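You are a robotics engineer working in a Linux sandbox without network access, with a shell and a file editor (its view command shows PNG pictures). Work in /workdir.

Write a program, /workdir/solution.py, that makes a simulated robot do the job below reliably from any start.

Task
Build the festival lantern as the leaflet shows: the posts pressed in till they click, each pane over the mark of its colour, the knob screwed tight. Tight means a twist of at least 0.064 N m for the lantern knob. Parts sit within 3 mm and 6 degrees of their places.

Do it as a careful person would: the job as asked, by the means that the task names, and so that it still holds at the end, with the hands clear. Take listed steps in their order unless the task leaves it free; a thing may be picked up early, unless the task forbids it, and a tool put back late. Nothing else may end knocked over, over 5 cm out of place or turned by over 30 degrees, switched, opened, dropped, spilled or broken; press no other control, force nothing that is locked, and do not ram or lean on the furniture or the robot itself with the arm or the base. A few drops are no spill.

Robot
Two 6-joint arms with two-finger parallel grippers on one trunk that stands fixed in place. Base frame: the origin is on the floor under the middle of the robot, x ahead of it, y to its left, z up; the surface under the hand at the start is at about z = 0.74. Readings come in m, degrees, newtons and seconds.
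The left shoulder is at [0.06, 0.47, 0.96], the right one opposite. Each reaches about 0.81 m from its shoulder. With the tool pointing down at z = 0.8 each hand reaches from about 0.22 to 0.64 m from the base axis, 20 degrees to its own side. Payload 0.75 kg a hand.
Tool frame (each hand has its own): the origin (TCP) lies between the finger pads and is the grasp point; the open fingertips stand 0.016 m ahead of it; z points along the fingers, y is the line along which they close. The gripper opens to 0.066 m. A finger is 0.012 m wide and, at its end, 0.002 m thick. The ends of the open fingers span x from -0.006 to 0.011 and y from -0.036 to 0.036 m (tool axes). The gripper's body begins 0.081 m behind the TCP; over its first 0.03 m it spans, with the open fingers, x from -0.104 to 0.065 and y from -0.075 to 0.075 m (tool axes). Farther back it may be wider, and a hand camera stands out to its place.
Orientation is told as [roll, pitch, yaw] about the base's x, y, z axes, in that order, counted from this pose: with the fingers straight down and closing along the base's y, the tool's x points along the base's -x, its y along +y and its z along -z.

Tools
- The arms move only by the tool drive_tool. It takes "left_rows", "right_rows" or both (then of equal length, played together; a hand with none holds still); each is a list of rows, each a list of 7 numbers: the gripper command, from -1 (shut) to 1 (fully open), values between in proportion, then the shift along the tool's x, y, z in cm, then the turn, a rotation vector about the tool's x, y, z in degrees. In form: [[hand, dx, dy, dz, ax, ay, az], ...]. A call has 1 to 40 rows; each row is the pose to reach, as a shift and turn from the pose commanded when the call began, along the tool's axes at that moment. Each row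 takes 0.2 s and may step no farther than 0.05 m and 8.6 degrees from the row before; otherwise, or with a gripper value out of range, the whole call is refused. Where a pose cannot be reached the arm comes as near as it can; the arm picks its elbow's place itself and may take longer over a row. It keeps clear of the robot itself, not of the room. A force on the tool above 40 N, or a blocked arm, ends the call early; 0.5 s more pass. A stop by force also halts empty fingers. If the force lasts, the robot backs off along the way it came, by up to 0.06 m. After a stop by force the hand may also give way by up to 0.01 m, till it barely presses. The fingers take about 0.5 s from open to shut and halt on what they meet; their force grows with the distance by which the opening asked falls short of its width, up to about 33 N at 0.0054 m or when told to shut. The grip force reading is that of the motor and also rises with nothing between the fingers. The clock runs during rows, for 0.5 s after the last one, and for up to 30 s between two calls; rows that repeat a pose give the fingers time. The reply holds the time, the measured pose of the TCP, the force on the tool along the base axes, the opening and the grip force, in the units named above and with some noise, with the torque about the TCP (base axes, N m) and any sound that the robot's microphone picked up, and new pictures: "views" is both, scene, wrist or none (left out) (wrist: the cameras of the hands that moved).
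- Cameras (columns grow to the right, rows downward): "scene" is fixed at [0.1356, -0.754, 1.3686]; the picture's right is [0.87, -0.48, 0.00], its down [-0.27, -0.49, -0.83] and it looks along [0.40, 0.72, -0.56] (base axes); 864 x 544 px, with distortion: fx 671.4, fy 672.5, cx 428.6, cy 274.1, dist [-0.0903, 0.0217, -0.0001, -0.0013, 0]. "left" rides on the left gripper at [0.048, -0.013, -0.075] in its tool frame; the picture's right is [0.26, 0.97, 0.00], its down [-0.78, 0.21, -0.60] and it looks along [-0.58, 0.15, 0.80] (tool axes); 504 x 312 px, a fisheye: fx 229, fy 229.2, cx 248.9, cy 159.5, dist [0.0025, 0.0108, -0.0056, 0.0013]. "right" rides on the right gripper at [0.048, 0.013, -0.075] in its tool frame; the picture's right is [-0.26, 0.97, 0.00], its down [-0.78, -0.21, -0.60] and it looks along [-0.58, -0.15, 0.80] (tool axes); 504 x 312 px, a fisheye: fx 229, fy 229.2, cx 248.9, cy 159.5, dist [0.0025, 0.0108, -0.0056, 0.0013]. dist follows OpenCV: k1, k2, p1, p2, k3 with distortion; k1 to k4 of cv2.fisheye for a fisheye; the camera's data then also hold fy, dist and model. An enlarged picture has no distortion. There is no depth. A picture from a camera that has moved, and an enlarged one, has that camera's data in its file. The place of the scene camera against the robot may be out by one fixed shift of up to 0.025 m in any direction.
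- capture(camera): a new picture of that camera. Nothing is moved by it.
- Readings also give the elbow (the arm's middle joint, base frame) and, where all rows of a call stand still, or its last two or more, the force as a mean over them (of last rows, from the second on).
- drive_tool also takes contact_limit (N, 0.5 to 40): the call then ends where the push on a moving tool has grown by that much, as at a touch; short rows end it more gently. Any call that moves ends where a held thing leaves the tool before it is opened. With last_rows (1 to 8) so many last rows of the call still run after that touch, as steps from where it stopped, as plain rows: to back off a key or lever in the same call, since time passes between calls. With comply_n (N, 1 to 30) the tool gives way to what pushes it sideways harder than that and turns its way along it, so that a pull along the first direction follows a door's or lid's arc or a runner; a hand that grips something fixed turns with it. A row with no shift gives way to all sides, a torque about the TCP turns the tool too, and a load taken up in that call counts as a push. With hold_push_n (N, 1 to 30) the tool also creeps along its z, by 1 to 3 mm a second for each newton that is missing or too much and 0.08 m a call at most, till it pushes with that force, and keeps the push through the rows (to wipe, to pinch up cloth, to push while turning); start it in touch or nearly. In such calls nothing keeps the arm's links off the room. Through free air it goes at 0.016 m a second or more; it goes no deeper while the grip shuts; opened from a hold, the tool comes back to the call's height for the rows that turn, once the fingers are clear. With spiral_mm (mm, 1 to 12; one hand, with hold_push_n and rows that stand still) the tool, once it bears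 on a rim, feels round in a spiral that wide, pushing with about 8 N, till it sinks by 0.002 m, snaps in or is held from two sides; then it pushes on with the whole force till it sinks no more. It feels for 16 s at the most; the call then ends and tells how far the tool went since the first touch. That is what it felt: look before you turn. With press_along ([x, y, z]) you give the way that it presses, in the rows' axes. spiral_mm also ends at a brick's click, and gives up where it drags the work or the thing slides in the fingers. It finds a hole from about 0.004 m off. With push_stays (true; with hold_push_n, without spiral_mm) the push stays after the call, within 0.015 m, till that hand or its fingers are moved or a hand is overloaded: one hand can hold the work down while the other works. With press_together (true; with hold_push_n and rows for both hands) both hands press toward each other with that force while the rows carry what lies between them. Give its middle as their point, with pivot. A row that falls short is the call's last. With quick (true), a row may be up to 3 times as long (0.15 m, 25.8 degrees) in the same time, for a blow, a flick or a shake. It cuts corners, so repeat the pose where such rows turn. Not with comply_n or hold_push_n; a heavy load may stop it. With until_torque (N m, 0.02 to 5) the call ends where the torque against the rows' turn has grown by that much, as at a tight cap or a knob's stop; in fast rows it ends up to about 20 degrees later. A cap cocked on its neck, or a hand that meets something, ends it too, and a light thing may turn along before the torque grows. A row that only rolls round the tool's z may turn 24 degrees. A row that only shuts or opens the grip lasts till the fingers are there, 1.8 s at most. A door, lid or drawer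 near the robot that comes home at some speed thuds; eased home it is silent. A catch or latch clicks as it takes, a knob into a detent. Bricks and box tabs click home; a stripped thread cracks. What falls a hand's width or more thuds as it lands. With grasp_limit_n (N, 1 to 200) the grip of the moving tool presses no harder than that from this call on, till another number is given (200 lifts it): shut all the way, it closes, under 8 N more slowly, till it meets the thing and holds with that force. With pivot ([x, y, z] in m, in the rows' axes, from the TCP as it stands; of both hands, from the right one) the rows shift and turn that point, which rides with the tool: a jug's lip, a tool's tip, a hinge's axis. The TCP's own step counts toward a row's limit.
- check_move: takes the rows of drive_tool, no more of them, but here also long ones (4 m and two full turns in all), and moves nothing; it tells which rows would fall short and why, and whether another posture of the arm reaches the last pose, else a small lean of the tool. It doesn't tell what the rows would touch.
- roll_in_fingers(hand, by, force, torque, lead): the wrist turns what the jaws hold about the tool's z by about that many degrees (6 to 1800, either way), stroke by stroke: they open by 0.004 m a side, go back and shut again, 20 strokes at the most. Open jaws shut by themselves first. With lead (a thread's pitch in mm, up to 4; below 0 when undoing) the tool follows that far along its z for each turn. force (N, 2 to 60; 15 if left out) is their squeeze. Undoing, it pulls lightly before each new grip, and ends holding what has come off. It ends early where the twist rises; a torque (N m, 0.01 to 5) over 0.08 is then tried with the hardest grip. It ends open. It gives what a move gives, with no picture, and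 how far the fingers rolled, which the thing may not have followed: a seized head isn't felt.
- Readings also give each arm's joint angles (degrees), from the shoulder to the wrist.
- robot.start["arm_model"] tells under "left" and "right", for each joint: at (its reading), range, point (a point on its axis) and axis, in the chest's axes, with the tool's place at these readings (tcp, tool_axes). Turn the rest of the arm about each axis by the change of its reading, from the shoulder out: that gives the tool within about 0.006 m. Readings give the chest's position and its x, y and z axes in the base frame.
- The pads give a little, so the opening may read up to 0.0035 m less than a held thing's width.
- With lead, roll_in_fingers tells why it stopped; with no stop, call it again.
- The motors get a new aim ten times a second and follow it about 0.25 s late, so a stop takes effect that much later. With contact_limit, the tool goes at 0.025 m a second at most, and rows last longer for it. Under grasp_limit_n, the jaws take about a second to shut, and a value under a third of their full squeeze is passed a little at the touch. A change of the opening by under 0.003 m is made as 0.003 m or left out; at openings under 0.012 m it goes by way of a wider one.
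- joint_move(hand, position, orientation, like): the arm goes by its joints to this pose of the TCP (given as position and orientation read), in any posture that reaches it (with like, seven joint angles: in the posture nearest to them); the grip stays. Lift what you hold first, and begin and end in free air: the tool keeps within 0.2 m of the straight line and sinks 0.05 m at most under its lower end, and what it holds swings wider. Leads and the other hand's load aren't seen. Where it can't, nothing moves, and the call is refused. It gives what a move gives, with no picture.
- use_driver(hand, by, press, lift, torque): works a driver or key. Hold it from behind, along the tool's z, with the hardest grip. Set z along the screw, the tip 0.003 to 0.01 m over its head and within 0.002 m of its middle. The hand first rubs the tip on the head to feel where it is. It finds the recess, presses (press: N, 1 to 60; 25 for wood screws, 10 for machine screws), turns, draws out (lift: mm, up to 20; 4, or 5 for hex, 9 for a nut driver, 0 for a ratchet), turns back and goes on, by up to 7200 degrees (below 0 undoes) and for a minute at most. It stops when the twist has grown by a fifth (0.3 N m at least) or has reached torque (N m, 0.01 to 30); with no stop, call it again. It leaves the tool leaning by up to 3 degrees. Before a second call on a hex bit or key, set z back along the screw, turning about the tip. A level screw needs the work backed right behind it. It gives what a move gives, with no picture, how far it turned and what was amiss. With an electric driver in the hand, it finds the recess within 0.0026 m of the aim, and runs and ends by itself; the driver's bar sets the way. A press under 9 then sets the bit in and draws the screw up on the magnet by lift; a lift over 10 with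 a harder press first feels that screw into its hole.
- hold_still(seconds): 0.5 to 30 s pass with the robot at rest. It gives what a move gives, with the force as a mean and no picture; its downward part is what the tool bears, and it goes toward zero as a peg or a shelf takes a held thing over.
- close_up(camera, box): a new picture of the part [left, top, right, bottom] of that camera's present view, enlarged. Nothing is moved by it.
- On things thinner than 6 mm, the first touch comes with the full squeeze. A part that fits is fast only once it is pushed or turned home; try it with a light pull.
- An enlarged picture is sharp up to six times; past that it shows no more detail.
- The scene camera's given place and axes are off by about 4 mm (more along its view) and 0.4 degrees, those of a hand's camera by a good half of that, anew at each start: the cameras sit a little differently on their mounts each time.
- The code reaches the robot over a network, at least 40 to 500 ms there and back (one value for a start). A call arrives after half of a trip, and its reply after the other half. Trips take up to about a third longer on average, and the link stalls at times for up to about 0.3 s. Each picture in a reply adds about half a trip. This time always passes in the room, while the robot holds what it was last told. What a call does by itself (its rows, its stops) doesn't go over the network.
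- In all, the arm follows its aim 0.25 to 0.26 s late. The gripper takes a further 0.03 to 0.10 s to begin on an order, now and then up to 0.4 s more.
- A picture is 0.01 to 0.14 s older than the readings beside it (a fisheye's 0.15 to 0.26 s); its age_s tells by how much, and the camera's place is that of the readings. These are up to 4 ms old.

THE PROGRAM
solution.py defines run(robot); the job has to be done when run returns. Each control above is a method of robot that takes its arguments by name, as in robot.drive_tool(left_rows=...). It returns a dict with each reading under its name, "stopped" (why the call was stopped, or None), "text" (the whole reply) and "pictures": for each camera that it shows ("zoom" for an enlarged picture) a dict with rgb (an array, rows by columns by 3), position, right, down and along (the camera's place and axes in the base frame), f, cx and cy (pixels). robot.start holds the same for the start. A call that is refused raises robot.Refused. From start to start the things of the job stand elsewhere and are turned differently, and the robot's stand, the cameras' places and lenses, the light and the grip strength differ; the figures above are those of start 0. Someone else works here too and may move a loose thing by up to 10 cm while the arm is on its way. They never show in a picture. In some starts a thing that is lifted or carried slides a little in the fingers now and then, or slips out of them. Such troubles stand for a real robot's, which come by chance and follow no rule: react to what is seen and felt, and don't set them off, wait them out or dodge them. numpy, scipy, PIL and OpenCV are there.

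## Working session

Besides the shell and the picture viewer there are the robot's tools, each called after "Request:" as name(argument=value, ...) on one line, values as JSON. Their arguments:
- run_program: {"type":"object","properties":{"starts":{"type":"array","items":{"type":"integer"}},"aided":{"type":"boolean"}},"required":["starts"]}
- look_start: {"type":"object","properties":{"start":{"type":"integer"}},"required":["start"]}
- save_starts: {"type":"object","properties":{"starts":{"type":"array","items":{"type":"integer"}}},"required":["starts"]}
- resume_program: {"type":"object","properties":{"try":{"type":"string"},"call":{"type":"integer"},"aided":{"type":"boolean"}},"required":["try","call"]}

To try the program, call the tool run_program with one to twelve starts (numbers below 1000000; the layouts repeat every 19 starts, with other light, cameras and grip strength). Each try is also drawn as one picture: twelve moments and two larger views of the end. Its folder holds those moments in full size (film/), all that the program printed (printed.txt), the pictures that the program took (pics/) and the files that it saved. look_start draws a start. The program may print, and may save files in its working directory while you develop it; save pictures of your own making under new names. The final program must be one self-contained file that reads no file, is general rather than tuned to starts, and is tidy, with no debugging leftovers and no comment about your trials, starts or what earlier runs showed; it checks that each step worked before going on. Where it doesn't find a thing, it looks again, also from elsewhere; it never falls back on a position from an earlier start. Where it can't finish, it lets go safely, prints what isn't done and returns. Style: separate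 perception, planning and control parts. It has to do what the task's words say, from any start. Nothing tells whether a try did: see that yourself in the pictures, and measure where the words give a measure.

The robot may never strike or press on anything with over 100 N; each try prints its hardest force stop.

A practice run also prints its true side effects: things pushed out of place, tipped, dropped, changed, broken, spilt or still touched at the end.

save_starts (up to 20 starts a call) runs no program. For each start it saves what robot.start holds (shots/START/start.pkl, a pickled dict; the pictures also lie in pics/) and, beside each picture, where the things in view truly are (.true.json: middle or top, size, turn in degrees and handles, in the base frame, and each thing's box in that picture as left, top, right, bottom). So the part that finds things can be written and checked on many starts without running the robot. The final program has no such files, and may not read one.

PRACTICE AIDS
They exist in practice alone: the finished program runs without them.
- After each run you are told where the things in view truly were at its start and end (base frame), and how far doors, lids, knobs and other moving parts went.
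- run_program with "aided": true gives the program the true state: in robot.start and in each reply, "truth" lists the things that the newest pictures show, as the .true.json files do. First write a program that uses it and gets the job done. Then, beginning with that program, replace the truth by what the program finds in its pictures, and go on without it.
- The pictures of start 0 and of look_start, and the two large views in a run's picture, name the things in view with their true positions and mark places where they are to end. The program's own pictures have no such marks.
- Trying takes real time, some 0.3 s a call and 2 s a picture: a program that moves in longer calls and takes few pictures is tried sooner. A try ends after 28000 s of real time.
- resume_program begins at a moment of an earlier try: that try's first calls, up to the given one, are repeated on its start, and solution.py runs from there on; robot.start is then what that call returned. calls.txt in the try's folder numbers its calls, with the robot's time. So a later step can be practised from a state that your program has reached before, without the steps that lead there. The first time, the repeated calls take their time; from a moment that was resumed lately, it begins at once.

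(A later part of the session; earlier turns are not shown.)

```bash
cd /workdir && cat dev/src/d_chain.py dev/src/e_world.py
```

```text
# ======================================================================================
# Planning
# ======================================================================================

JOINTS = [0, 1, 3, 4, 5, 6]          # the readings hold one entry that is no joint
LEAST_ELBOW = 33 * DEG               # straighter than this the arm cannot be placed well
LEAST_WRIST = 14 * DEG               # and straighter than this the wrist winds up
LIMIT_MARGIN = 7 * DEG


def tool_rotation(yaw, tilt=0.0, lean=0.0):
    """Fingers down and turned by yaw; tilt swings them away from the camera, lean to the side."""
    return turn(UP * yaw) @ turn([0, -tilt, 0]) @ turn([lean, 0, 0]) @ FINGERS_DOWN


def camera_pose(picture):
    axes = np.array([picture["right"], picture["down"], picture["along"]], float).T
    return frame(Rotation.from_matrix(axes).as_matrix(), picture["position"])


class Chain:
    """The kinematics of one arm. Joint angles are always those that the motors read."""

    def __init__(self, start, side):
        model = start["arm_model"][side]
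        chest = frame(np.array(start["chest axes"]).T, start["chest position"])
        self.home = np.array(model["at"])[JOINTS] * DEG
        self.axes = unit(np.array(model["axis"])[JOINTS] @ chest[:3, :3].T)
        self.points = apply(chest, np.array(model["point"])[JOINTS])
        self.limits = np.array(model["range"])[JOINTS] * DEG + [LIMIT_MARGIN, -LIMIT_MARGIN]
        self.limits[[2, 4], 0] = LEAST_ELBOW, LEAST_WRIST
        axes = Rotation.from_matrix(np.array(model["tool_axes"]).T).as_matrix()
        self.tool = chest @ frame(axes, model["tcp"])
        self.shoulder = self.points[1]
        self.hand_length = norm(self.tool[:3, 3] - self.points[4])
        self.given_mount = inv(self.tool) @ camera_pose(start["pictures"][side])
        self.mount = self.given_mount
        self.offsets = np.zeros(6)

    def links(self, q):
        """The tool's pose as the motors read it, with each joint's axis and point."""
        pose, axes, points = np.eye(4), np.empty((6, 3)), np.empty((6, 3))
        for j, (axis, point, angle) in enumerate(zip(self.axes, self.points, q - self.home)):
            axes[j], points[j] = pose[:3, :3] @ axis, pose[:3, :3] @ point + pose[:3, 3]
            rotation = turn(axis * angle)
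            pose = pose @ frame(rotation, point - rotation @ point)
        return pose @ self.tool, axes, points

    def read_pose(self, q):
        return self.links(q)[0]

    def pose(self, q):
        """Where the tool truly is."""
        return self.links(q + self.offsets)[0]

    def jacobian(self, q, point):
        """How a point that rides with the tool shifts and turns with each joint."""
        _, axes, points = self.links(q + self.offsets)
        return np.vstack([np.cross(axes, point - points).T, axes.T])

    def read_joints(self, target, seed):
        """The joint angles near the seed at which the motors read this pose, or None."""
        q = np.array(seed, float)
        for _ in range(30):
            pose, axes, points = self.links(q)
            error = np.r_[target[:3, 3] - pose[:3, 3],
                          cv2.Rodrigues(target[:3, :3] @ pose[:3, :3].T)[0].ravel()]
            if np.abs(error).max() < 2e-5:
                return q
            jac = np.vstack([np.cross(axes, pose[:3, 3] - points).T, axes.T])
            step = np.linalg.solve(jac.T @ jac + 1e-7 * np.eye(6), jac.T @ error)
            q += step * min(1, 0.5 / np.abs(step).max())
        return None

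    def wrist(self, pose):
        return pose[:3, 3] - self.hand_length * pose[:3, 2]

    def stretch(self, pose):
        return norm(self.wrist(pose) - self.shoulder)

    def joints(self, target, seed=None):
        """The joint angles, within their limits, that truly bring the tool to a pose, or None."""
        if not 0.2 < self.stretch(target) < 0.6:
            return None
        if seed is None:
            azimuth = bearing(self.wrist(target) - self.shoulder)
            roll = wrap(bearing(target[:3, 1]) - np.pi / 2 - azimuth)
            seed = np.array([azimuth * self.axes[0, 2], 0.5, 1.3, 0.0, 1.3, 0.0])
            seed[5] = roll * np.sign(self.links(seed)[1][5, 2])
        q = self.read_joints(target, seed + self.offsets)
        if q is None:
            return None
        q -= self.offsets
        return q if np.all((q > self.limits[:, 0]) & (q < self.limits[:, 1])) else None

    def sharpen(self, q, read_pose, turn_error):
        """Joint angles that are known only roughly, made exact by the pose that was read with them."""
        pose, axes, points = self.links(q)
        weights = 1 / np.r_[[0.05 * MM] * 3, [turn_error] * 3]
        jac = np.vstack([np.cross(axes, pose[:3, 3] - points).T, axes.T]) * weights[:, None]
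        return q + np.linalg.solve(jac.T @ jac + np.eye(6) / (0.05 * DEG) ** 2, jac.T @ (gap(pose, read_pose) * weights))

    def nudge(self, q, target, tip, fixed, give=0.15 * MM):
        """Joint angles near q that bring the tip, a point of the tool, to where the target pose has it.

        The fixed joints stay as they are; the tool's tilt and, by give, the tip's height make up for that.
        """
        weights = 1 / np.r_[0.1 * MM, 0.1 * MM, give, 1 * DEG, 1 * DEG, 0.5 * DEG]
        free = np.setdiff1d(np.arange(6), fixed)
        q = q.copy()
        for _ in range(2):
            pose = self.pose(q)
            error = np.r_[apply(target, tip) - apply(pose, tip), gap(pose, target)[3:]] * weights
            jac = self.jacobian(q, apply(pose, tip))[:, free] * weights[:, None]
            q[free] += np.linalg.solve(jac.T @ jac + np.eye(len(free)) / (3 * DEG) ** 2, jac.T @ error)
        return q

    def line(self, q, target, step):
        """Joint angles along the straight way of the tool to a pose, or None."""
        start = self.pose(q)
        move = gap(start, target)
        count = int(np.ceil(max(norm(move[:3]) / step, norm(move[3:]) / (5 * DEG), 1)))
        path = []
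        for share in np.arange(1, count + 1) / count:
            q = self.joints(frame(turn(move[3:] * share) @ start[:3, :3], start[:3, 3] + move[:3] * share), q)
            if q is None:
                return None
            path.append(q)
        return path

    def swing(self, q, goal):
        """Joint angles from one posture to another: the wrist goes straight and never winds up."""
        first, last = self.pose(q), self.pose(goal)
        a, b = self.wrist(first), self.wrist(last)
        far = max(norm(b - a), norm(last[:3, 3] - first[:3, 3]))
        count = int(np.ceil(max(far / 0.035, np.abs(goal - q).max() / (6.5 * DEG), 1)))
        path = []
        for share in np.arange(1, count) / count:
            between = q + (goal - q) * share
            rotation = self.pose(between)[:3, :3]
            found = self.joints(frame(rotation, a + (b - a) * share + self.hand_length * rotation[:, 2]), between)
            path.append(between if found is None else found)
        return path + [goal]


def calibrate(chains, sightings):
    """Fits joint offsets and camera mounts to sightings of the lantern base.

    A sighting holds the arm's side, its joint angles, the base's pose in the camera's frame
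    and a key that is the same for all sightings of the base in one place. Returns the base's
    pose for each key.
    """
    sides, keys = list(chains), sorted({s[3] for s in sightings})
    first = {}
    for side, q, seen, key in reversed(sightings):
        pose = chains[side].pose(q) @ chains[side].mount @ seen
        first[key] = [pose[0, 3], pose[1, 3], yaw_of(pose)]
    spread = np.tile(np.r_[[1.5 * DEG] * 6, [2 * MM] * 3, [0.25 * DEG] * 3], len(sides))

    def unpack(x):
        arms = {side: (x[12 * i:12 * i + 6], chains[side].given_mount @ twist(x[12 * i + 6:12 * i + 12]))
                for i, side in enumerate(sides)}
        rest = x[len(spread):]
        bases = {key: upright((*rest[1 + 3 * i:3 + 3 * i], rest[0]), rest[3 + 3 * i]) for i, key in enumerate(keys)}
        return arms, bases

    def errors(x):
        arms, bases = unpack(x)
        out = [x[:len(spread)] / spread, [(x[len(spread)] - TABLE - BASE_HEIGHT) / (2 * MM)]]
        for side, q, seen, key in sightings:
            offsets, mount = arms[side]
            miss = inv(bases[key]) @ chains[side].read_pose(q + offsets) @ mount @ seen
            out += [miss[:3, 3] / (0.25 * MM), cv2.Rodrigues(miss[:3, :3])[0].ravel() / (0.1 * DEG)]
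        return np.concatenate(out)

    guess = np.concatenate([np.r_[chains[side].offsets, untwist(inv(chains[side].given_mount) @ chains[side].mount)]
                            for side in sides] + [[TABLE + BASE_HEIGHT]] + [first[key] for key in keys])
    rough = least_squares(errors, guess, x_scale=0.01, max_nfev=10).x
    arms, bases = unpack(least_squares(errors, rough, x_scale=0.01, loss="soft_l1", f_scale=2, max_nfev=15).x)
    for side, (offsets, mount) in arms.items():
        chains[side].offsets, chains[side].mount = offsets, mount
    return bases


class Thing:
    """A shape at a pose. It rides with its holder: another thing, an arm or nothing."""

    def __init__(self, kind, pose, holder=None):
        self.kind, self.shape, self.local, self.holder = kind, SHAPES[kind], pose, holder
        self.colour = None

    @property
    def pose(self):
        return self.local if self.holder is None else self.holder.pose @ self.local

    @property
    def position(self):
        return self.pose[:3, 3]

    def put(self, pose, holder=None):
        self.holder, self.local = holder, pose if holder is None else inv(holder.pose) @ pose


class World:
    """All things whose places are known."""

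    def __init__(self):
        self.things = [Thing("robot", np.eye(4))]
        self.floor = TABLE + 0.145       # the hands stay above all that may stand there, till it has been seen

    def add(self, kind, pose, holder=None):
        self.things.append(Thing(kind, pose, holder))
        return self.things[-1]

    def on(self, holder, kind=None):
        return [thing for thing in self.things if thing.holder is holder and kind in (None, thing.kind)]

    def family(self, thing):
        return [thing, *self.on(thing)]

    def group(self, thing):
        """The shape of a thing together with all that stands on it."""
        return Group([(thing.shape, np.eye(4))] + [(part.shape, part.local) for part in self.on(thing)])

    def scenery(self, without=()):
        return [(thing.shape, thing.pose) for thing in self.things if thing not in without]


class Clearance:
    """Tells how far a hand and its load stay from the table and from the things not ignored."""

    def __init__(self, world, opening, load=None, ignore=()):
        """load is a shape with its pose in the tool's frame."""
        self.cloud = np.vstack([apply(pose, shape.cloud) for shape, pose in world.scenery(ignore)])
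        parts = [(solid, shift(y=side * opening / 2)) for finger, side in zip(FINGERS, (1, -1)) for solid in finger.solids]
        parts += [(solid, np.eye(4)) for solid in HAND.solids]
        if load:
            parts.append((load[0].hull, load[1]))
        self.planes = [solid.planes @ inv(pose) for solid, pose in parts]
        corners = [apply(pose, solid.corners) for solid, pose in parts]
        self.bounds = [(c.min(0) - 0.03, c.max(0) + 0.03) for c in corners]
        self.corners, self.floor = np.vstack(corners), world.floor

    def __call__(self, tool):
        corners = apply(tool, self.corners)
        room = min(corners[:, 2].min() - self.floor, 0.03)
        near = self.cloud[self.cloud[:, 2] > corners[:, 2].min() - 0.03]
        local = apply(inv(tool), near[norm(near - tool[:3, 3], axis=1) < 0.3])
        for planes, (low, high) in zip(self.planes, self.bounds):
            points = local[np.all((local > low) & (local < high), axis=1)]
            if len(points):
                room = min(room, (points @ planes[:, :3].T + planes[:, 3]).max(1).min())
        return room


ROUTE_MARGIN = 0.018


def plan_route(chain, clearance, q, goal):
    """Joint angles along a way between two postures that keeps clear of everything, or None."""
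    ends = [chain.pose(q), chain.pose(goal)]
    rooms = [clearance(end) for end in ends]

    def free_leg(a, b):
        path = chain.swing(a, b)
        for before, after in zip([a] + path, path):
            for pose in (chain.pose((before + after) / 2), chain.pose(after)):
                need = min(room - 2 * MM + 0.25 * norm(pose[:3, 3] - end[:3, 3]) for end, room in zip(ends, rooms))
                if clearance(pose) < min(need, ROUTE_MARGIN):
                    return None
        return path

    def through(vias):
        stops, path = [q, *vias, goal], []
        for a, b in zip(stops, stops[1:]):
            leg = None if b is None else free_leg(a, b)
            if leg is None:
                return None
            path += leg + leg[-1:]
        return path

    def raised(seed, z):
        pose = chain.pose(seed)
        pose[2, 3] = max(pose[2, 3], z)
        inward = unit((chain.shoulder - pose[:3, 3]) * [1, 1, 0])
        options = (chain.joints(frame(position=inward * back) @ pose, seed) for back in np.arange(0, 0.13, 0.01))
        return next((option for option in options if option is not None), None)

    def proposals():
        yield []
        for z in np.arange(min(end[2, 3] for end in ends) + 0.03, 1.13, 0.025):
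            yield [raised(end, z) for end, pose in zip((q, goal), ends) if pose[2, 3] < z]
        random = np.random.default_rng(0)
        for _ in range(150):
            seeds = [q + (goal - q) * share for share in np.sort(random.random(random.integers(1, 3)))]
            yield [chain.joints(frame(position=random.normal((0, 0, 0.05), 0.06)) @ chain.pose(seed), seed)
                   for seed in seeds]

    return next((path for path in map(through, proposals()) if path), None)


def view_posture(chain, target, distance, roll=0.0, tilt=0.0, lean=0.0, off=22 * DEG):
    """Joint angles at which the camera sees a point from a distance, so far off the tool's axis, or None."""
    rotation = tool_rotation(bearing(target - chain.shoulder) + roll, tilt, lean)
    sight = chain.mount[:3, 3] * [1, 0, 1] + distance * np.array([-np.sin(off), 0, np.cos(off)])
    return chain.joints(frame(rotation, target - rotation @ sight))




def free_view(chain, clearance, target, distance, *angles):
    """Like view_posture, but from farther off where the hand would otherwise come near to something."""
    for more in np.arange(0, 0.2, 0.025):
        q = view_posture(chain, target, distance + more, *angles)
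        if q is not None and clearance(chain.pose(q)) > 0.025:
            return q
    return None


def grips_at(point, yaws, tilts):
    """Poses of the tool, in a thing's frame, that pinch it at this point. All is in millimetres and degrees."""
    return [frame(tool_rotation(yaw * DEG, tilt * DEG), np.array(point) * MM) @ shift(*-PAD)
            for tilt in tilts for yaw in yaws]


def turned(poses, angles):
    return [upright((0, 0, 0), angle * DEG) @ pose for angle in angles for pose in poses]


class Handling:
    """How one kind of part is taken and put in. Lengths are given in millimetres.

    width is what the fingers close on and opening how far they open for it; angles are the turns that
    leave the part as it was; foot is its lowest point and depth how far that goes into the seat;
    lift frees it from where it stood, and watch is the height from which the seat shows past it.
    """

    def __init__(self, grips, width, opening, angles, depth, lift, watch, foot=0):
        self.grips, self.angles = grips, angles
        self.width, self.opening, self.depth, self.lift, self.watch = np.array([width, opening, depth, lift, watch]) * MM
        self.foot = UP * foot * MM


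ROUND, SIXFOLD, TWOFOLD = range(0, 360, 20), range(0, 360, 60), (0, 180)
HANDLING = {
    "candle": Handling(grips_at((0, 0, 31), ROUND, (15, 25, 35)), 38, 62, ROUND, 6, 25, 25),
    "post": Handling(grips_at((0, 0, 82), range(30, 390, 60), (0, 12, 22, 32)), 17, 38, SIXFOLD, 13, 32, 15, foot=-13),
    "pane": Handling(turned([grip for tilt in (0, 12, -12, 24, -24) for grip in grips_at((tilt / 3, 0, 92), [0], [tilt])],
                            TWOFOLD), 3, 24, TWOFOLD, 106, 30, 20),
    "ring": Handling(turned(grips_at((0, 54.8, 7), TWOFOLD, (0, 12, -12)), SIXFOLD), 29, 52, SIXFOLD, 10, 25, 20),
    "dome": Handling(grips_at((0, 0, 49), ROUND, (0, 12, 24, 34)), 23, 48, ROUND, 6, 25, 25),
    "knob": Handling(grips_at((-PAD[0] / MM, 0, 9.5), [0], [0]), 24, 46, ROUND, 5, 25, 42),
}
HANDLING["knob"].grips = turned(HANDLING["knob"].grips, ROUND)
BASE_GRIPS = turned(grips_at((0, 48.1, -2), TWOFOLD, (0, 15, -15)), SIXFOLD)
POST_GRIPS = [socket_pose(k) @ grip for k in range(6) for grip in grips_at((0, 0, 99), (90, 270), [0])]


def rise_over(shape, grip):
    """How far above a grip the fingertips are clear of the thing."""
    return shape.corners[:, 2].max() - apply(grip, PAD)[2] + 0.02


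def strain(q):
    """How awkward a posture is: near 0 for an easy one."""
    if q is None:
        return np.inf
    degrees = q / DEG
    return (max(52 - degrees[2], 0) / 14) ** 2 + (max(40 - degrees[4], 0) / 18) ** 2 + (degrees[3] / 45) ** 2 + (degrees[5] / 130) ** 2


def calibration_postures(chain, clearance, base, count):
    """Postures that show the base and differ as much as they can; the plainest one comes first."""
    pool = []
    for angles in itertools.product((0, 40, -40, 80, -80), (10, -12, 28), (0, 25, -25)):
        q = free_view(chain, clearance, base[:3, 3], 0.25, *np.array(angles) * DEG)
        eye = None if q is None else (chain.pose(q) @ chain.mount)[:3, 3]
        if strain(q) < 2.5 and ROBOT_PLATE.hides(eye, apply(base, BASE.corners), 0.01).mean() < 0.2:
            pool.append(q)
    chosen = pool[:1]
    while len(chosen) < min(count, len(pool)):
        chosen.append(max(pool, key=lambda q: min(norm((q - other) * [1, 1, 1, 1.5, 1, 0.7]) for other in chosen)))
    return chosen[:1] + sorted(chosen[1:], key=lambda q: q[5])


def strain_over(chain, pose, rise):
    """The strain of going straight up and down between a pose and a height above it."""
    low = chain.joints(pose)
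    return np.inf if low is None else max(strain(low), strain(chain.joints(shift(z=rise) @ pose, low)))


def crowding(room):
    return np.inf if room < 1.5 * MM else (max(9 * MM - room, 0) / (5 * MM)) ** 2


def choose_seat(chain, clearance, handling, seat, held):
    """The easiest of the ways in which a part held like this fits its seat: the cost and the part's pose."""
    best = (np.inf, None)
    for angle in handling.angles:
        pose = seat @ upright((0, 0, 0), angle * DEG)
        cost = strain_over(chain, pose @ inv(held), handling.depth + handling.watch)
        if cost < best[0]:
            best = min(best, (cost + crowding(clearance(pose @ inv(held))), pose), key=lambda option: option[0])
    return best


def choose_grip(chain, world, thing, seat):
    """The grip by which a part is most easily taken and put in its seat, or None."""
    handling = HANDLING[thing.kind]
    clearance = Clearance(world, handling.opening, ignore=[thing])
    options = [(strain_over(chain, thing.pose @ grip, max(rise_over(thing.shape, grip), handling.lift))
                + ((np.pi - tilt_of(grip)) / (35 * DEG)) ** 2, grip) for grip in handling.grips]
    best = (np.inf, None)
    for cost, grip in sorted(options, key=lambda option: option[0]):
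        if cost < best[0]:
            cost += crowding(clearance(thing.pose @ grip))
        if cost < best[0]:
            cost += choose_seat(chain, clearance, handling, seat, inv(grip))[0]
        if cost < best[0]:
            best = (cost, grip)
    return best[1]


def haul_poses(start, move, angle):
    count = int(max(norm(move) / (6 * MM), abs(angle) / (4 * DEG))) + 2
    return [upright(start[:3, 3] + move * share, yaw_of(start) + angle * share) for share in np.linspace(0, 1, count)]


def choose_haul(chain, clearance, grips, poses):
    """The easiest grip by which the lantern can be drawn through these poses: the cost and the grip."""
    best = (np.inf, None)
    for grip in grips:
        cost, q = strain_over(chain, poses[0] @ grip, 0.04) + ((np.pi - tilt_of(grip)) / (20 * DEG)) ** 2, None
        worst = strain_over(chain, poses[-1] @ grip, 0.04)
        for pose in poses[::3]:
            if cost + worst < best[0]:
                q = chain.joints(pose @ grip, q)
                worst = max(worst, strain(q) + crowding(clearance(pose @ grip)))
        if cost + worst < best[0]:
            best = (cost + worst, grip)
    return best


def choose_work_place(grid, room, base, left, right):
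    """A place for the lantern that both arms reach well, and to which the base can slide over bare table."""
    def away(chain):
        return norm((grid - chain.shoulder)[..., :2], axis=2)

    cost = (2 * np.maximum(away(right) - 0.525, 0) + np.maximum(away(left) - 0.55, 0) + np.maximum(0.29 - grid[..., 0], 0)
            + 3 * np.maximum(0.094 - room, 0) + 0.02 * norm(grid - base, axis=2))
    start = np.array(np.unravel_index(norm(grid - base, axis=2).argmin(), cost.shape))
    least = min(room[tuple(start)], 0.084)
    for cell in zip(*np.unravel_index(np.argsort(cost, axis=None), cost.shape)):
        if room[tuple(np.linspace(start, cell, 30).round().astype(int).T)].min() >= least:
            return grid[cell]
```

```bash
cd /workdir && cat dev/src/f_arm.py dev/src/g_look.py
```

```text
# ======================================================================================
# Control
# ======================================================================================

STIFFNESS = np.array([250.0, 320.0, 180.0, 60.0, 135.0, 60.0])     # N m for each radian
PLAY = np.array([0.12, 0.7, 0.4, 0.25, 0.3, 0.2]) * DEG            # how far friction lets a joint trail
WAIST, SHOULDER, ELBOW, WRIST, ROLL = 0, 1, 2, 4, 5
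ROLL_END = 165 * DEG


class Arm:
    """Drives one arm in joint space, making up for the sag and the friction of its joints."""

    def __init__(self, robot, side):
        self.robot, self.side = robot, side
        self.chain = Chain(robot.start, side)
        self.lens = Lens(robot.start["pictures"][side])
        sag = np.array([0.0, 1.1, 0.45, 0.0, 0.0, 0.0]) * DEG
        self.lag = np.array([sag - PLAY, sag + PLAY])     # angle less command, when turning up and down
        self.wrist_lag = -0.15 * DEG                      # the same after the wrist has taken a run-up
        self.grip = 1.0
        self.absorb(robot.start)
        self.cast_off()

    def absorb(self, reply):
        """Takes over the readings of a reply."""
        def reading(name):
            return np.array(reply[f"{self.side}_{name}"], float)

        rotation = Rotation.from_euler("xyz", reading("orientation"), degrees=True).as_matrix() @ FINGERS_DOWN
        self.measured = frame(rotation, reading("position"))
        self.q = self.chain.sharpen(reading("joint angles")[JOINTS] * DEG, self.measured, 0.03 * DEG)
        self.opening = float(reading("gripper_width"))
        self.reply = reply

    @property
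    def pose(self):
        return self.chain.pose(self.q)

    def anchor(self):
        """Makes a short joint move, after which the commanded pose is known exactly."""
        like = self.reply[f"{self.side}_joint angles"]
        for step in [(0, 0, 0.015), (0, 0, 0), (0.02, 0, 0), (0, 0, -0.01), (0.02, 0, -0.01)]:
            target = shift(*step) @ self.measured
            angles = Rotation.from_matrix(target[:3, :3] @ FINGERS_DOWN).as_euler("xyz", degrees=True)
            try:
                self.absorb(self.robot.joint_move(hand=self.side, position=target[:3, 3].tolist(),
                                                  orientation=angles.tolist(), like=like))
            except self.robot.Refused:
                continue
            aim = self.chain.read_joints(target, self.q)
            if aim is not None:
                self.aim, self.anchored = aim, True
                return
        self.cast_off()

    def cast_off(self):
        """Guesses the commands, at the start and after a stop."""
        self.aim, self.anchored = self.q - self.lag.mean(0), False

    def play(self, rows, aim, **options):
        """Sends rows that end at these commanded joint angles. Returns why the arm was stopped, or None."""
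        reply = self.robot.drive_tool(**{f"{self.side}_rows": [[self.grip, *map(float, row)] for row in rows]}, **options)
        self.absorb(reply)
        self.aim = aim
        stopped = reply["stopped"] or next((text for name, text in reply.items() if "out of reach" in name), None)
        if stopped:
            self.cast_off()
        return stopped

    def drive(self, aims):
        """Goes through commanded joint angles, one row for each or more."""
        steps, last = [], self.aim
        for aim in aims:
            move = gap(self.chain.read_pose(last), self.chain.read_pose(aim))
            count = int(np.ceil(max(norm(move[:3]) / 0.045, norm(move[3:]) / (7.8 * DEG), 1)))
            steps += [last + (aim - last) * (i + 1) / count for i in range(count)]
            last = aim
        while steps:
            origin = inv(self.chain.read_pose(self.aim))
            moves = (untwist(origin @ self.chain.read_pose(aim)) for aim in steps[:40])
            rows = [np.r_[move[:3] * 100, move[3:] / DEG]
                    for move in itertools.takewhile(lambda move: norm(move[3:]) < 165 * DEG, moves)]
            stopped = self.play(rows, steps[len(rows) - 1])
            if stopped:
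                raise Upset(stopped)
            steps = steps[len(rows):]

    def roll(self, angle, step, **options):
        """Turns the last joint alone to an angle. Returns why the arm was stopped, or None."""
        turns = np.linspace(0, angle - self.aim[ROLL], int(abs(angle - self.aim[ROLL]) / step) + 2)[1:]
        sense = np.sign(self.chain.axes[ROLL] @ self.chain.tool[:3, 2])
        return self.play([(0, 0, 0, 0, 0, sense * part / DEG) for part in turns], np.r_[self.aim[:ROLL], angle], **options)

    def travel(self, path):
        """Goes briskly along a path of joint angles, to within a few millimetres."""
        self.drive([q - self.lag.mean(0) for q in path])

    def creep(self, path, free=True):
        """Goes slowly along a path, each command leading its joint by the lag that was last seen.

        free tells that nothing is touched on the way, so that the lag can be learnt from it.
        """
        aims, aim, turned, sense = [], self.aim, self.q, np.zeros(6)
        for q in path:
            moving = np.abs(q - turned) > 0.03 * DEG
            sense, turned = np.where(moving, np.sign(q - turned), sense), np.where(moving, q, turned)
            aim = np.select([sense > 0, sense < 0], q - self.lag, aim)
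            aims.append(aim)
        self.drive(aims + aims[-1:])
        if free and self.anchored:
            miss = np.clip(self.q - path[-1], -0.5 * DEG, 0.5 * DEG)
            self.lag += miss * np.array([sense > 0, sense < 0]) * np.where(miss * sense < 0, 0.8, 0.5)

    def slide(self, target, step=5 * MM, **options):
        """Creeps straight to a pose."""
        path = self.chain.line(self.q, target, step)
        if path is None:
            raise Trouble(f"the {self.side} hand cannot reach on")
        self.creep(path, **options)

    def eased_aim(self):
        """Commands at which the joints rest in the middle of their play."""
        return self.aim + np.clip(self.q - self.lag.mean(0) - self.aim, -PLAY, PLAY)

    def steps_to(self, tip, goal):
        """The turns of waist, shoulder and wrist that bring the tip, a point of the tool, to a goal."""
        joints, q = [WAIST, SHOULDER, WRIST], self.q.copy()
        for _ in range(2):
            point = apply(self.chain.pose(q), tip)
            q[joints] += np.linalg.solve(self.chain.jacobian(q, point)[:3, joints], goal - point)
        return q - self.q

    def settle(self, tip, goal, tolerance=0.6 * MM, tries=10):
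        """Sets waist and wrist so that the shoulder alone would take the tip to the goal. Returns the miss.

        The other joints rest, since they move in jerks. The wrist does so too, unless it takes a run-up.
        """
        aim = self.eased_aim()
        for attempt in range(tries + 1):
            steps = self.steps_to(tip, goal)
            misses = np.abs(steps) * norm(self.chain.jacobian(self.q, apply(self.pose, tip))[:2], axis=0)
            miss = np.hypot(misses[WAIST], misses[WRIST])
            if miss < tolerance * (1 + 0.08 * attempt) or attempt == tries:
                return miss
            wanted, aims = self.q + steps, []
            waist, wrist = misses[[WAIST, WRIST]] > 0.6 * tolerance
            sense = int(steps[WAIST] < 0)
            if waist:
                aim[WAIST] = wanted[WAIST] - self.lag[sense, WAIST]
            if wrist:
                aim[WRIST] = wanted[WRIST] - self.wrist_lag
                aims = [aim - 0.9 * DEG * (np.arange(6) == WRIST)] * 2
            self.drive(aims + [aim.copy()])
            error = np.clip(self.q - wanted, -0.3 * DEG, 0.3 * DEG)
            self.lag[sense, WAIST] += 0.45 * error[WAIST] * waist
            self.wrist_lag += 0.35 * error[WRIST] * wrist

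    def sink(self, tip, goal):
        """Takes the tip to the goal's height by the shoulder alone."""
        step = self.steps_to(tip, goal)[SHOULDER]
        aim = self.eased_aim()
        first, last = aim[SHOULDER], self.q[SHOULDER] + step - self.lag[int(step < 0), SHOULDER]
        self.drive([np.where(np.arange(6) == SHOULDER, angle, aim) for angle in [*np.linspace(first, last, 6), last]])

    def dip(self, target, tip, step=2 * MM, **options):
        """Creeps a short way to a pose with the elbow at rest, since the elbow moves in jerks."""
        start, path = apply(self.pose, tip), [self.q]
        way = apply(target, tip) - start
        count = int(norm(way) / step) + 1
        for left in np.arange(count - 1, -1, -1) / count:
            path.append(self.chain.nudge(path[-1], shift(z=-way[2] * left) @ target, tip, [ELBOW]))
        self.creep(path[1:], **options)

    def bear_down(self, tip, force, start):
        """Adds to the commands at the start what makes the tip push straight down with a force."""
        aim = start - self.chain.jacobian(self.q, apply(self.pose, tip))[2] * force / STIFFNESS
        self.drive([self.aim + (aim - self.aim) * share for share in (0.25, 0.5, 0.75, 1, 1)])

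    def press(self, tip, forces):
        """Presses the tip down with one force after the other, till something clicks. Tells whether it did."""
        start, clicked = self.aim, False
        for force in forces:
            self.bear_down(tip, force, start)
            clicked = self.clicked()
            if clicked:
                break
        self.relax()
        return clicked

    def screw(self, force, torque, step):
        """Bears down and rolls on as far as the wrist can. Tells whether the twist reached the torque."""
        self.bear_down(np.zeros(3), force, self.eased_aim())
        stopped = self.roll(min(ROLL_END, self.aim[ROLL] + 39 * step), step, until_torque=torque)
        if stopped and "torque" not in stopped:
            raise Upset(stopped)
        self.relax()
        return bool(stopped)

    def clicked(self):
        return any(sound in str(self.reply.get("heard")) for sound in ("snap", "click"))

    def relax(self):
        aim = self.q - self.lag.mean(0)
        self.drive([(self.aim + aim) / 2, aim])

    def set_opening(self, opening):
        self.grip = float(np.clip(2 * opening / FULL_OPENING - 1, -1, 1))

    def move_fingers(self, opening):
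        self.set_opening(opening)
        self.drive([self.aim] * 2)

    def grips(self, width):
        """Whether the fingers are shut on something of about this width."""
        return self.grip < -0.99 and max(width - 5 * MM, 0.25 * width) < self.opening < width + 5 * MM

    def fingers(self, pose=None, opening=None):
        """The two fingers as shapes with their poses."""
        pose = self.pose if pose is None else pose
        half = (self.opening if opening is None else opening) / 2
        return [(FINGERS[0], pose @ shift(y=half)), (FINGERS[1], pose @ shift(y=-half))]

    def as_picture(self, data):
        self.q = self.chain.sharpen(self.q, camera_pose(data) @ inv(self.chain.given_mount), 0.005 * DEG)
        picture = Picture(data, self.pose @ self.chain.mount, self.fingers())
        picture.chain, picture.q = self.chain, self.q
        return picture

    def capture(self):
        return self.as_picture(self.robot.capture(camera=self.side)["pictures"][self.side])

    def close_up(self, points, border=4):
        """An enlarged picture of the part of the view in which these points lie."""
        pixels = self.lens.project(apply(inv(self.pose @ self.chain.mount), points))
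        low = np.clip(pixels.min(0) - border, 0, self.lens.size - 30)
        high = np.clip(pixels.max(0) + border, low + 30, self.lens.size)
        reply = self.robot.close_up(camera=self.side, box=[int(v) for v in (*low, *high)])
        return self.as_picture(reply["pictures"]["zoom"])



# ======================================================================================
# Looking
# ======================================================================================

# The places on the table at which each hand looks when it searches.
SEARCH_PLACES = {"right": [(0.33, -0.27), (0.52, -0.2), (0.5, -0.48), (0.38, -0.05), (0.3, -0.55)],
                 "left": [(0.42, 0.22), (0.38, 0.05), (0.45, 0.4)]}
# For each kind of thing: the height of its frame over the table, and the least score and share that count as seen.
SIGNS = {"base": (22 * MM, 0.45, 0.6), "rack": (0, 0.3, 0.5), "tray": (0, 0.25, 0.4), "candle": (2 * MM, 0.3, 0.65),
         "ring": (12 * MM, 0.4, 0.5), "dome": (3 * MM, 0.5, 0.5), "knob": (2 * MM, 0.45, 0.5), "post": (PEG, 0.5, 0.5),
         "pane": (0, 0.5, 0.55)}
ROUND_KINDS = ("candle", "dome", "knob")


def loose_spread(kind, shifts, turn=3.0, tilt=1.0):
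    """The uncertainty of a thing that stands somewhere; the turn of a round one does not matter."""
    return spread_of(shifts, (tilt, tilt, 0.05 if kind in ROUND_KINDS else turn))


class Lookout:
    """Moves the hand cameras about, and keeps the world up to date by what they see."""

    def __init__(self, arms, world):
        self.arms, self.world = arms, world
        self.sightings, self.placing = [], 0
        self.table_pictures = []

    def clearance(self, arm):
        held = self.world.on(arm)
        load = (held[0].shape, held[0].local) if held else None
        return Clearance(self.world, max(arm.opening, (arm.grip + 1) / 2 * FULL_OPENING), load, held)

    def withdraw(self, arm, least=0.0):
        """Lifts a hand straight up till it is clear of everything, or as far as it can."""
        clearance, target = self.clearance(arm), None
        for height in np.arange(0.01, 0.17, 0.01):
            if arm.chain.line(arm.q, shift(z=height) @ arm.pose, 0.02) is None:
                break
            target = shift(z=height) @ arm.pose
            if height >= least and clearance(target) > 0.015:
                break
        if target is not None:
            arm.slide(target, 8 * MM, free=False)

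    def go(self, arm, q):
        """Takes a hand, with what it holds, to a posture by a free way."""
        if not arm.anchored:
            arm.anchor()
        path = None if q is None else plan_route(arm.chain, self.clearance(arm), arm.q, q)
        if path is None:
            raise Upset(f"the {arm.side} hand finds no free way")
        arm.travel(path)

    def view(self, arm, target, distance, roll=0, tilt=0):
        """Takes a hand to where it sees a point. Tells whether it can."""
        if not self.world.on(arm):
            arm.set_opening(FULL_OPENING)
        q = free_view(arm.chain, self.clearance(arm), target, distance, roll * DEG, tilt * DEG)
        if q is not None:
            self.go(arm, q)
        return q is not None

    def park(self, arm):
        side = 1 if arm.side == "left" else -1
        self.go(arm, arm.chain.joints(frame(tool_rotation(side * 10 * DEG), (0.36, side * 0.52, 1.04))))

    def call(self, side):
        """The arm of one side, with the other one out of its way."""
        for arm in self.arms.values():
            if arm.side != side and abs(arm.pose[1, 3]) < 0.49:
                self.park(arm)
        return self.arms[side]

    def close_up(self, arm, thing):
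        return arm.close_up(apply(thing.pose, self.world.group(thing).corners), 8)

    def fit(self, picture, thing, spread):
        others = self.world.scenery(self.world.family(thing))
        return fit_pose([picture], self.world.group(thing), thing.pose, spread, others)

    def measure(self, arm, thing, spread, picture=None):
        """Places a thing exactly by a close-up. Tells whether it was there."""
        fit = self.fit(picture or self.close_up(arm, thing), thing, spread)
        seen = fit.share > SIGNS[thing.kind][2] and fit.count > 8
        if seen:
            thing.put(fit.pose, thing.holder)
        return seen

    def recognise(self, arm, view, thing, tries=3):
        """Looks for a thing in a wide picture, and makes sure of it by a close-up. Tells whether it was found."""
        height, least_score, least_share = SIGNS[thing.kind]
        before, fits = thing.pose, []
        for score, pose in view.spot(PATTERNS[thing.kind], tries):
            thing.put(shift(z=height) @ pose)
            if score > least_score and view.picture.shows(apply(thing.pose, thing.shape.corners)).mean() > 0.6:
                fits.append((score, self.fit(view.picture, thing, loose_spread(thing.kind, (3, 3, 2)))))
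        for _, fit in sorted(fits, key=lambda found: -found[0] - found[1].share)[:2]:
            thing.put(fit.pose)
            if fit.share > 0.7 * least_share and self.measure(arm, thing, loose_spread(thing.kind, 2, 1.5, 1.5)):
                return True
        thing.put(before)
        return False

    def search(self, arm, things, near=()):
        """Looks from one place after the other till all these things are found."""
        missing = list(things)
        for roll, distance in ((0, 0.4), (50, 0.33), (-50, 0.33), (0, 0.27)):
            for place in [*near, *SEARCH_PLACES[arm.side]]:
                if not self.view(arm, np.array([*place[:2], TABLE]), distance, roll):
                    continue
                self.table_pictures.append(arm.capture())
                view = TopView(self.table_pictures[-1], others=[(ROBOT_PLATE, np.eye(4))])
                missing = [thing for thing in missing if not self.recognise(arm, view, thing)]
                if not missing:
                    return
        raise Trouble("cannot find the " + " and the ".join(thing.kind for thing in missing))

    def spot_base(self, picture, base):
        """Finds the base in a picture whose own pose is only roughly known."""
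        score, pose = TopView(picture, others=[(ROBOT_PLATE, np.eye(4))]).spot(PATTERNS["base"], 1)[0]
        pose = shift(z=BASE_HEIGHT) @ pose
        if abs(wrap(yaw_of(pose) - yaw_of(base.pose))) > np.pi / 2:
            pose = pose @ upright((0, 0, 0), np.pi)
        fit = fit_pose([picture], BASE, pose, spread_of((3, 3, 10), 3), [(ROBOT_PLATE, np.eye(4))])
        found = score > SIGNS["base"][1] and fit.share > SIGNS["base"][2]
        if found:
            base.put(fit.pose)
        return found

    def find_base(self, arm, base):
        if self.spot_base(arm.capture(), base):
            return
        for place in [(0.38, -0.05), (0.38, -0.2), (0.42, 0.05), *SEARCH_PLACES[arm.side]]:
            if self.view(arm, np.array([*place, TABLE]), 0.36, 0, 10) and self.spot_base(arm.capture(), base):
                return
        raise Trouble("cannot find the base")

    def count_sightings(self, arm):
        return sum(sighting[0] == arm.side for sighting in self.sightings)

    def calibrate(self, arm, base):
        """Sights the base from several sides, to learn where the arm and its camera truly are."""
        chains = {side: one.chain for side, one in self.arms.items()}
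        arm.set_opening(FULL_OPENING)
        for q in calibration_postures(arm.chain, Clearance(self.world, FULL_OPENING), base.pose, 5):
            self.go(arm, q)
            self.table_pictures.append(arm.capture())
            before, rough = base.pose, self.count_sightings(arm) < 2
            if rough:
                self.spot_base(self.table_pictures[-1], base)
            picture = self.close_up(arm, base)
            fit = self.fit(picture, base, spread_of(2, 1) if rough else spread_of(4, 1.5))
            base.put(before)
            if fit.share > SIGNS["base"][2]:
                self.sightings.append((arm.side, picture.q, inv(picture.pose) @ fit.pose, self.placing))
                base.put(calibrate(chains, self.sightings)[self.placing])

    def read_colours(self, arm, rack):
        """Tells the panes in the rack by their colours, two of each."""
        panes = self.world.on(rack, "pane")
        for roll in (None, 0, 40, -40):
            if roll is not None and not self.view(arm, panes[2].position + UP * 0.08, 0.3, roll, 15):
                continue
            picture = arm.close_up(np.vstack([apply(pane.pose, PANE.corners) for pane in panes]))
            for pane in panes:
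                pane.colour = pane_colour(picture, pane.pose, self.world.scenery([pane])) or pane.colour
            if sorted(str(pane.colour) for pane in panes) == sorted(MARK_COLOURS):
                return
        raise Trouble("cannot tell the colours of the panes")

    def free_table(self, base):
        """The grid over the table and the room at each of its cells, by the pictures taken so far."""
        for picture in self.table_pictures:
            picture.pose = picture.chain.pose(picture.q) @ picture.chain.mount
        views = [TopView(picture, others=[(ROBOT_PLATE, np.eye(4))]) for picture in self.table_pictures]
        return views[0].grid, free_table(views, base.position - UP * BASE_HEIGHT)
```

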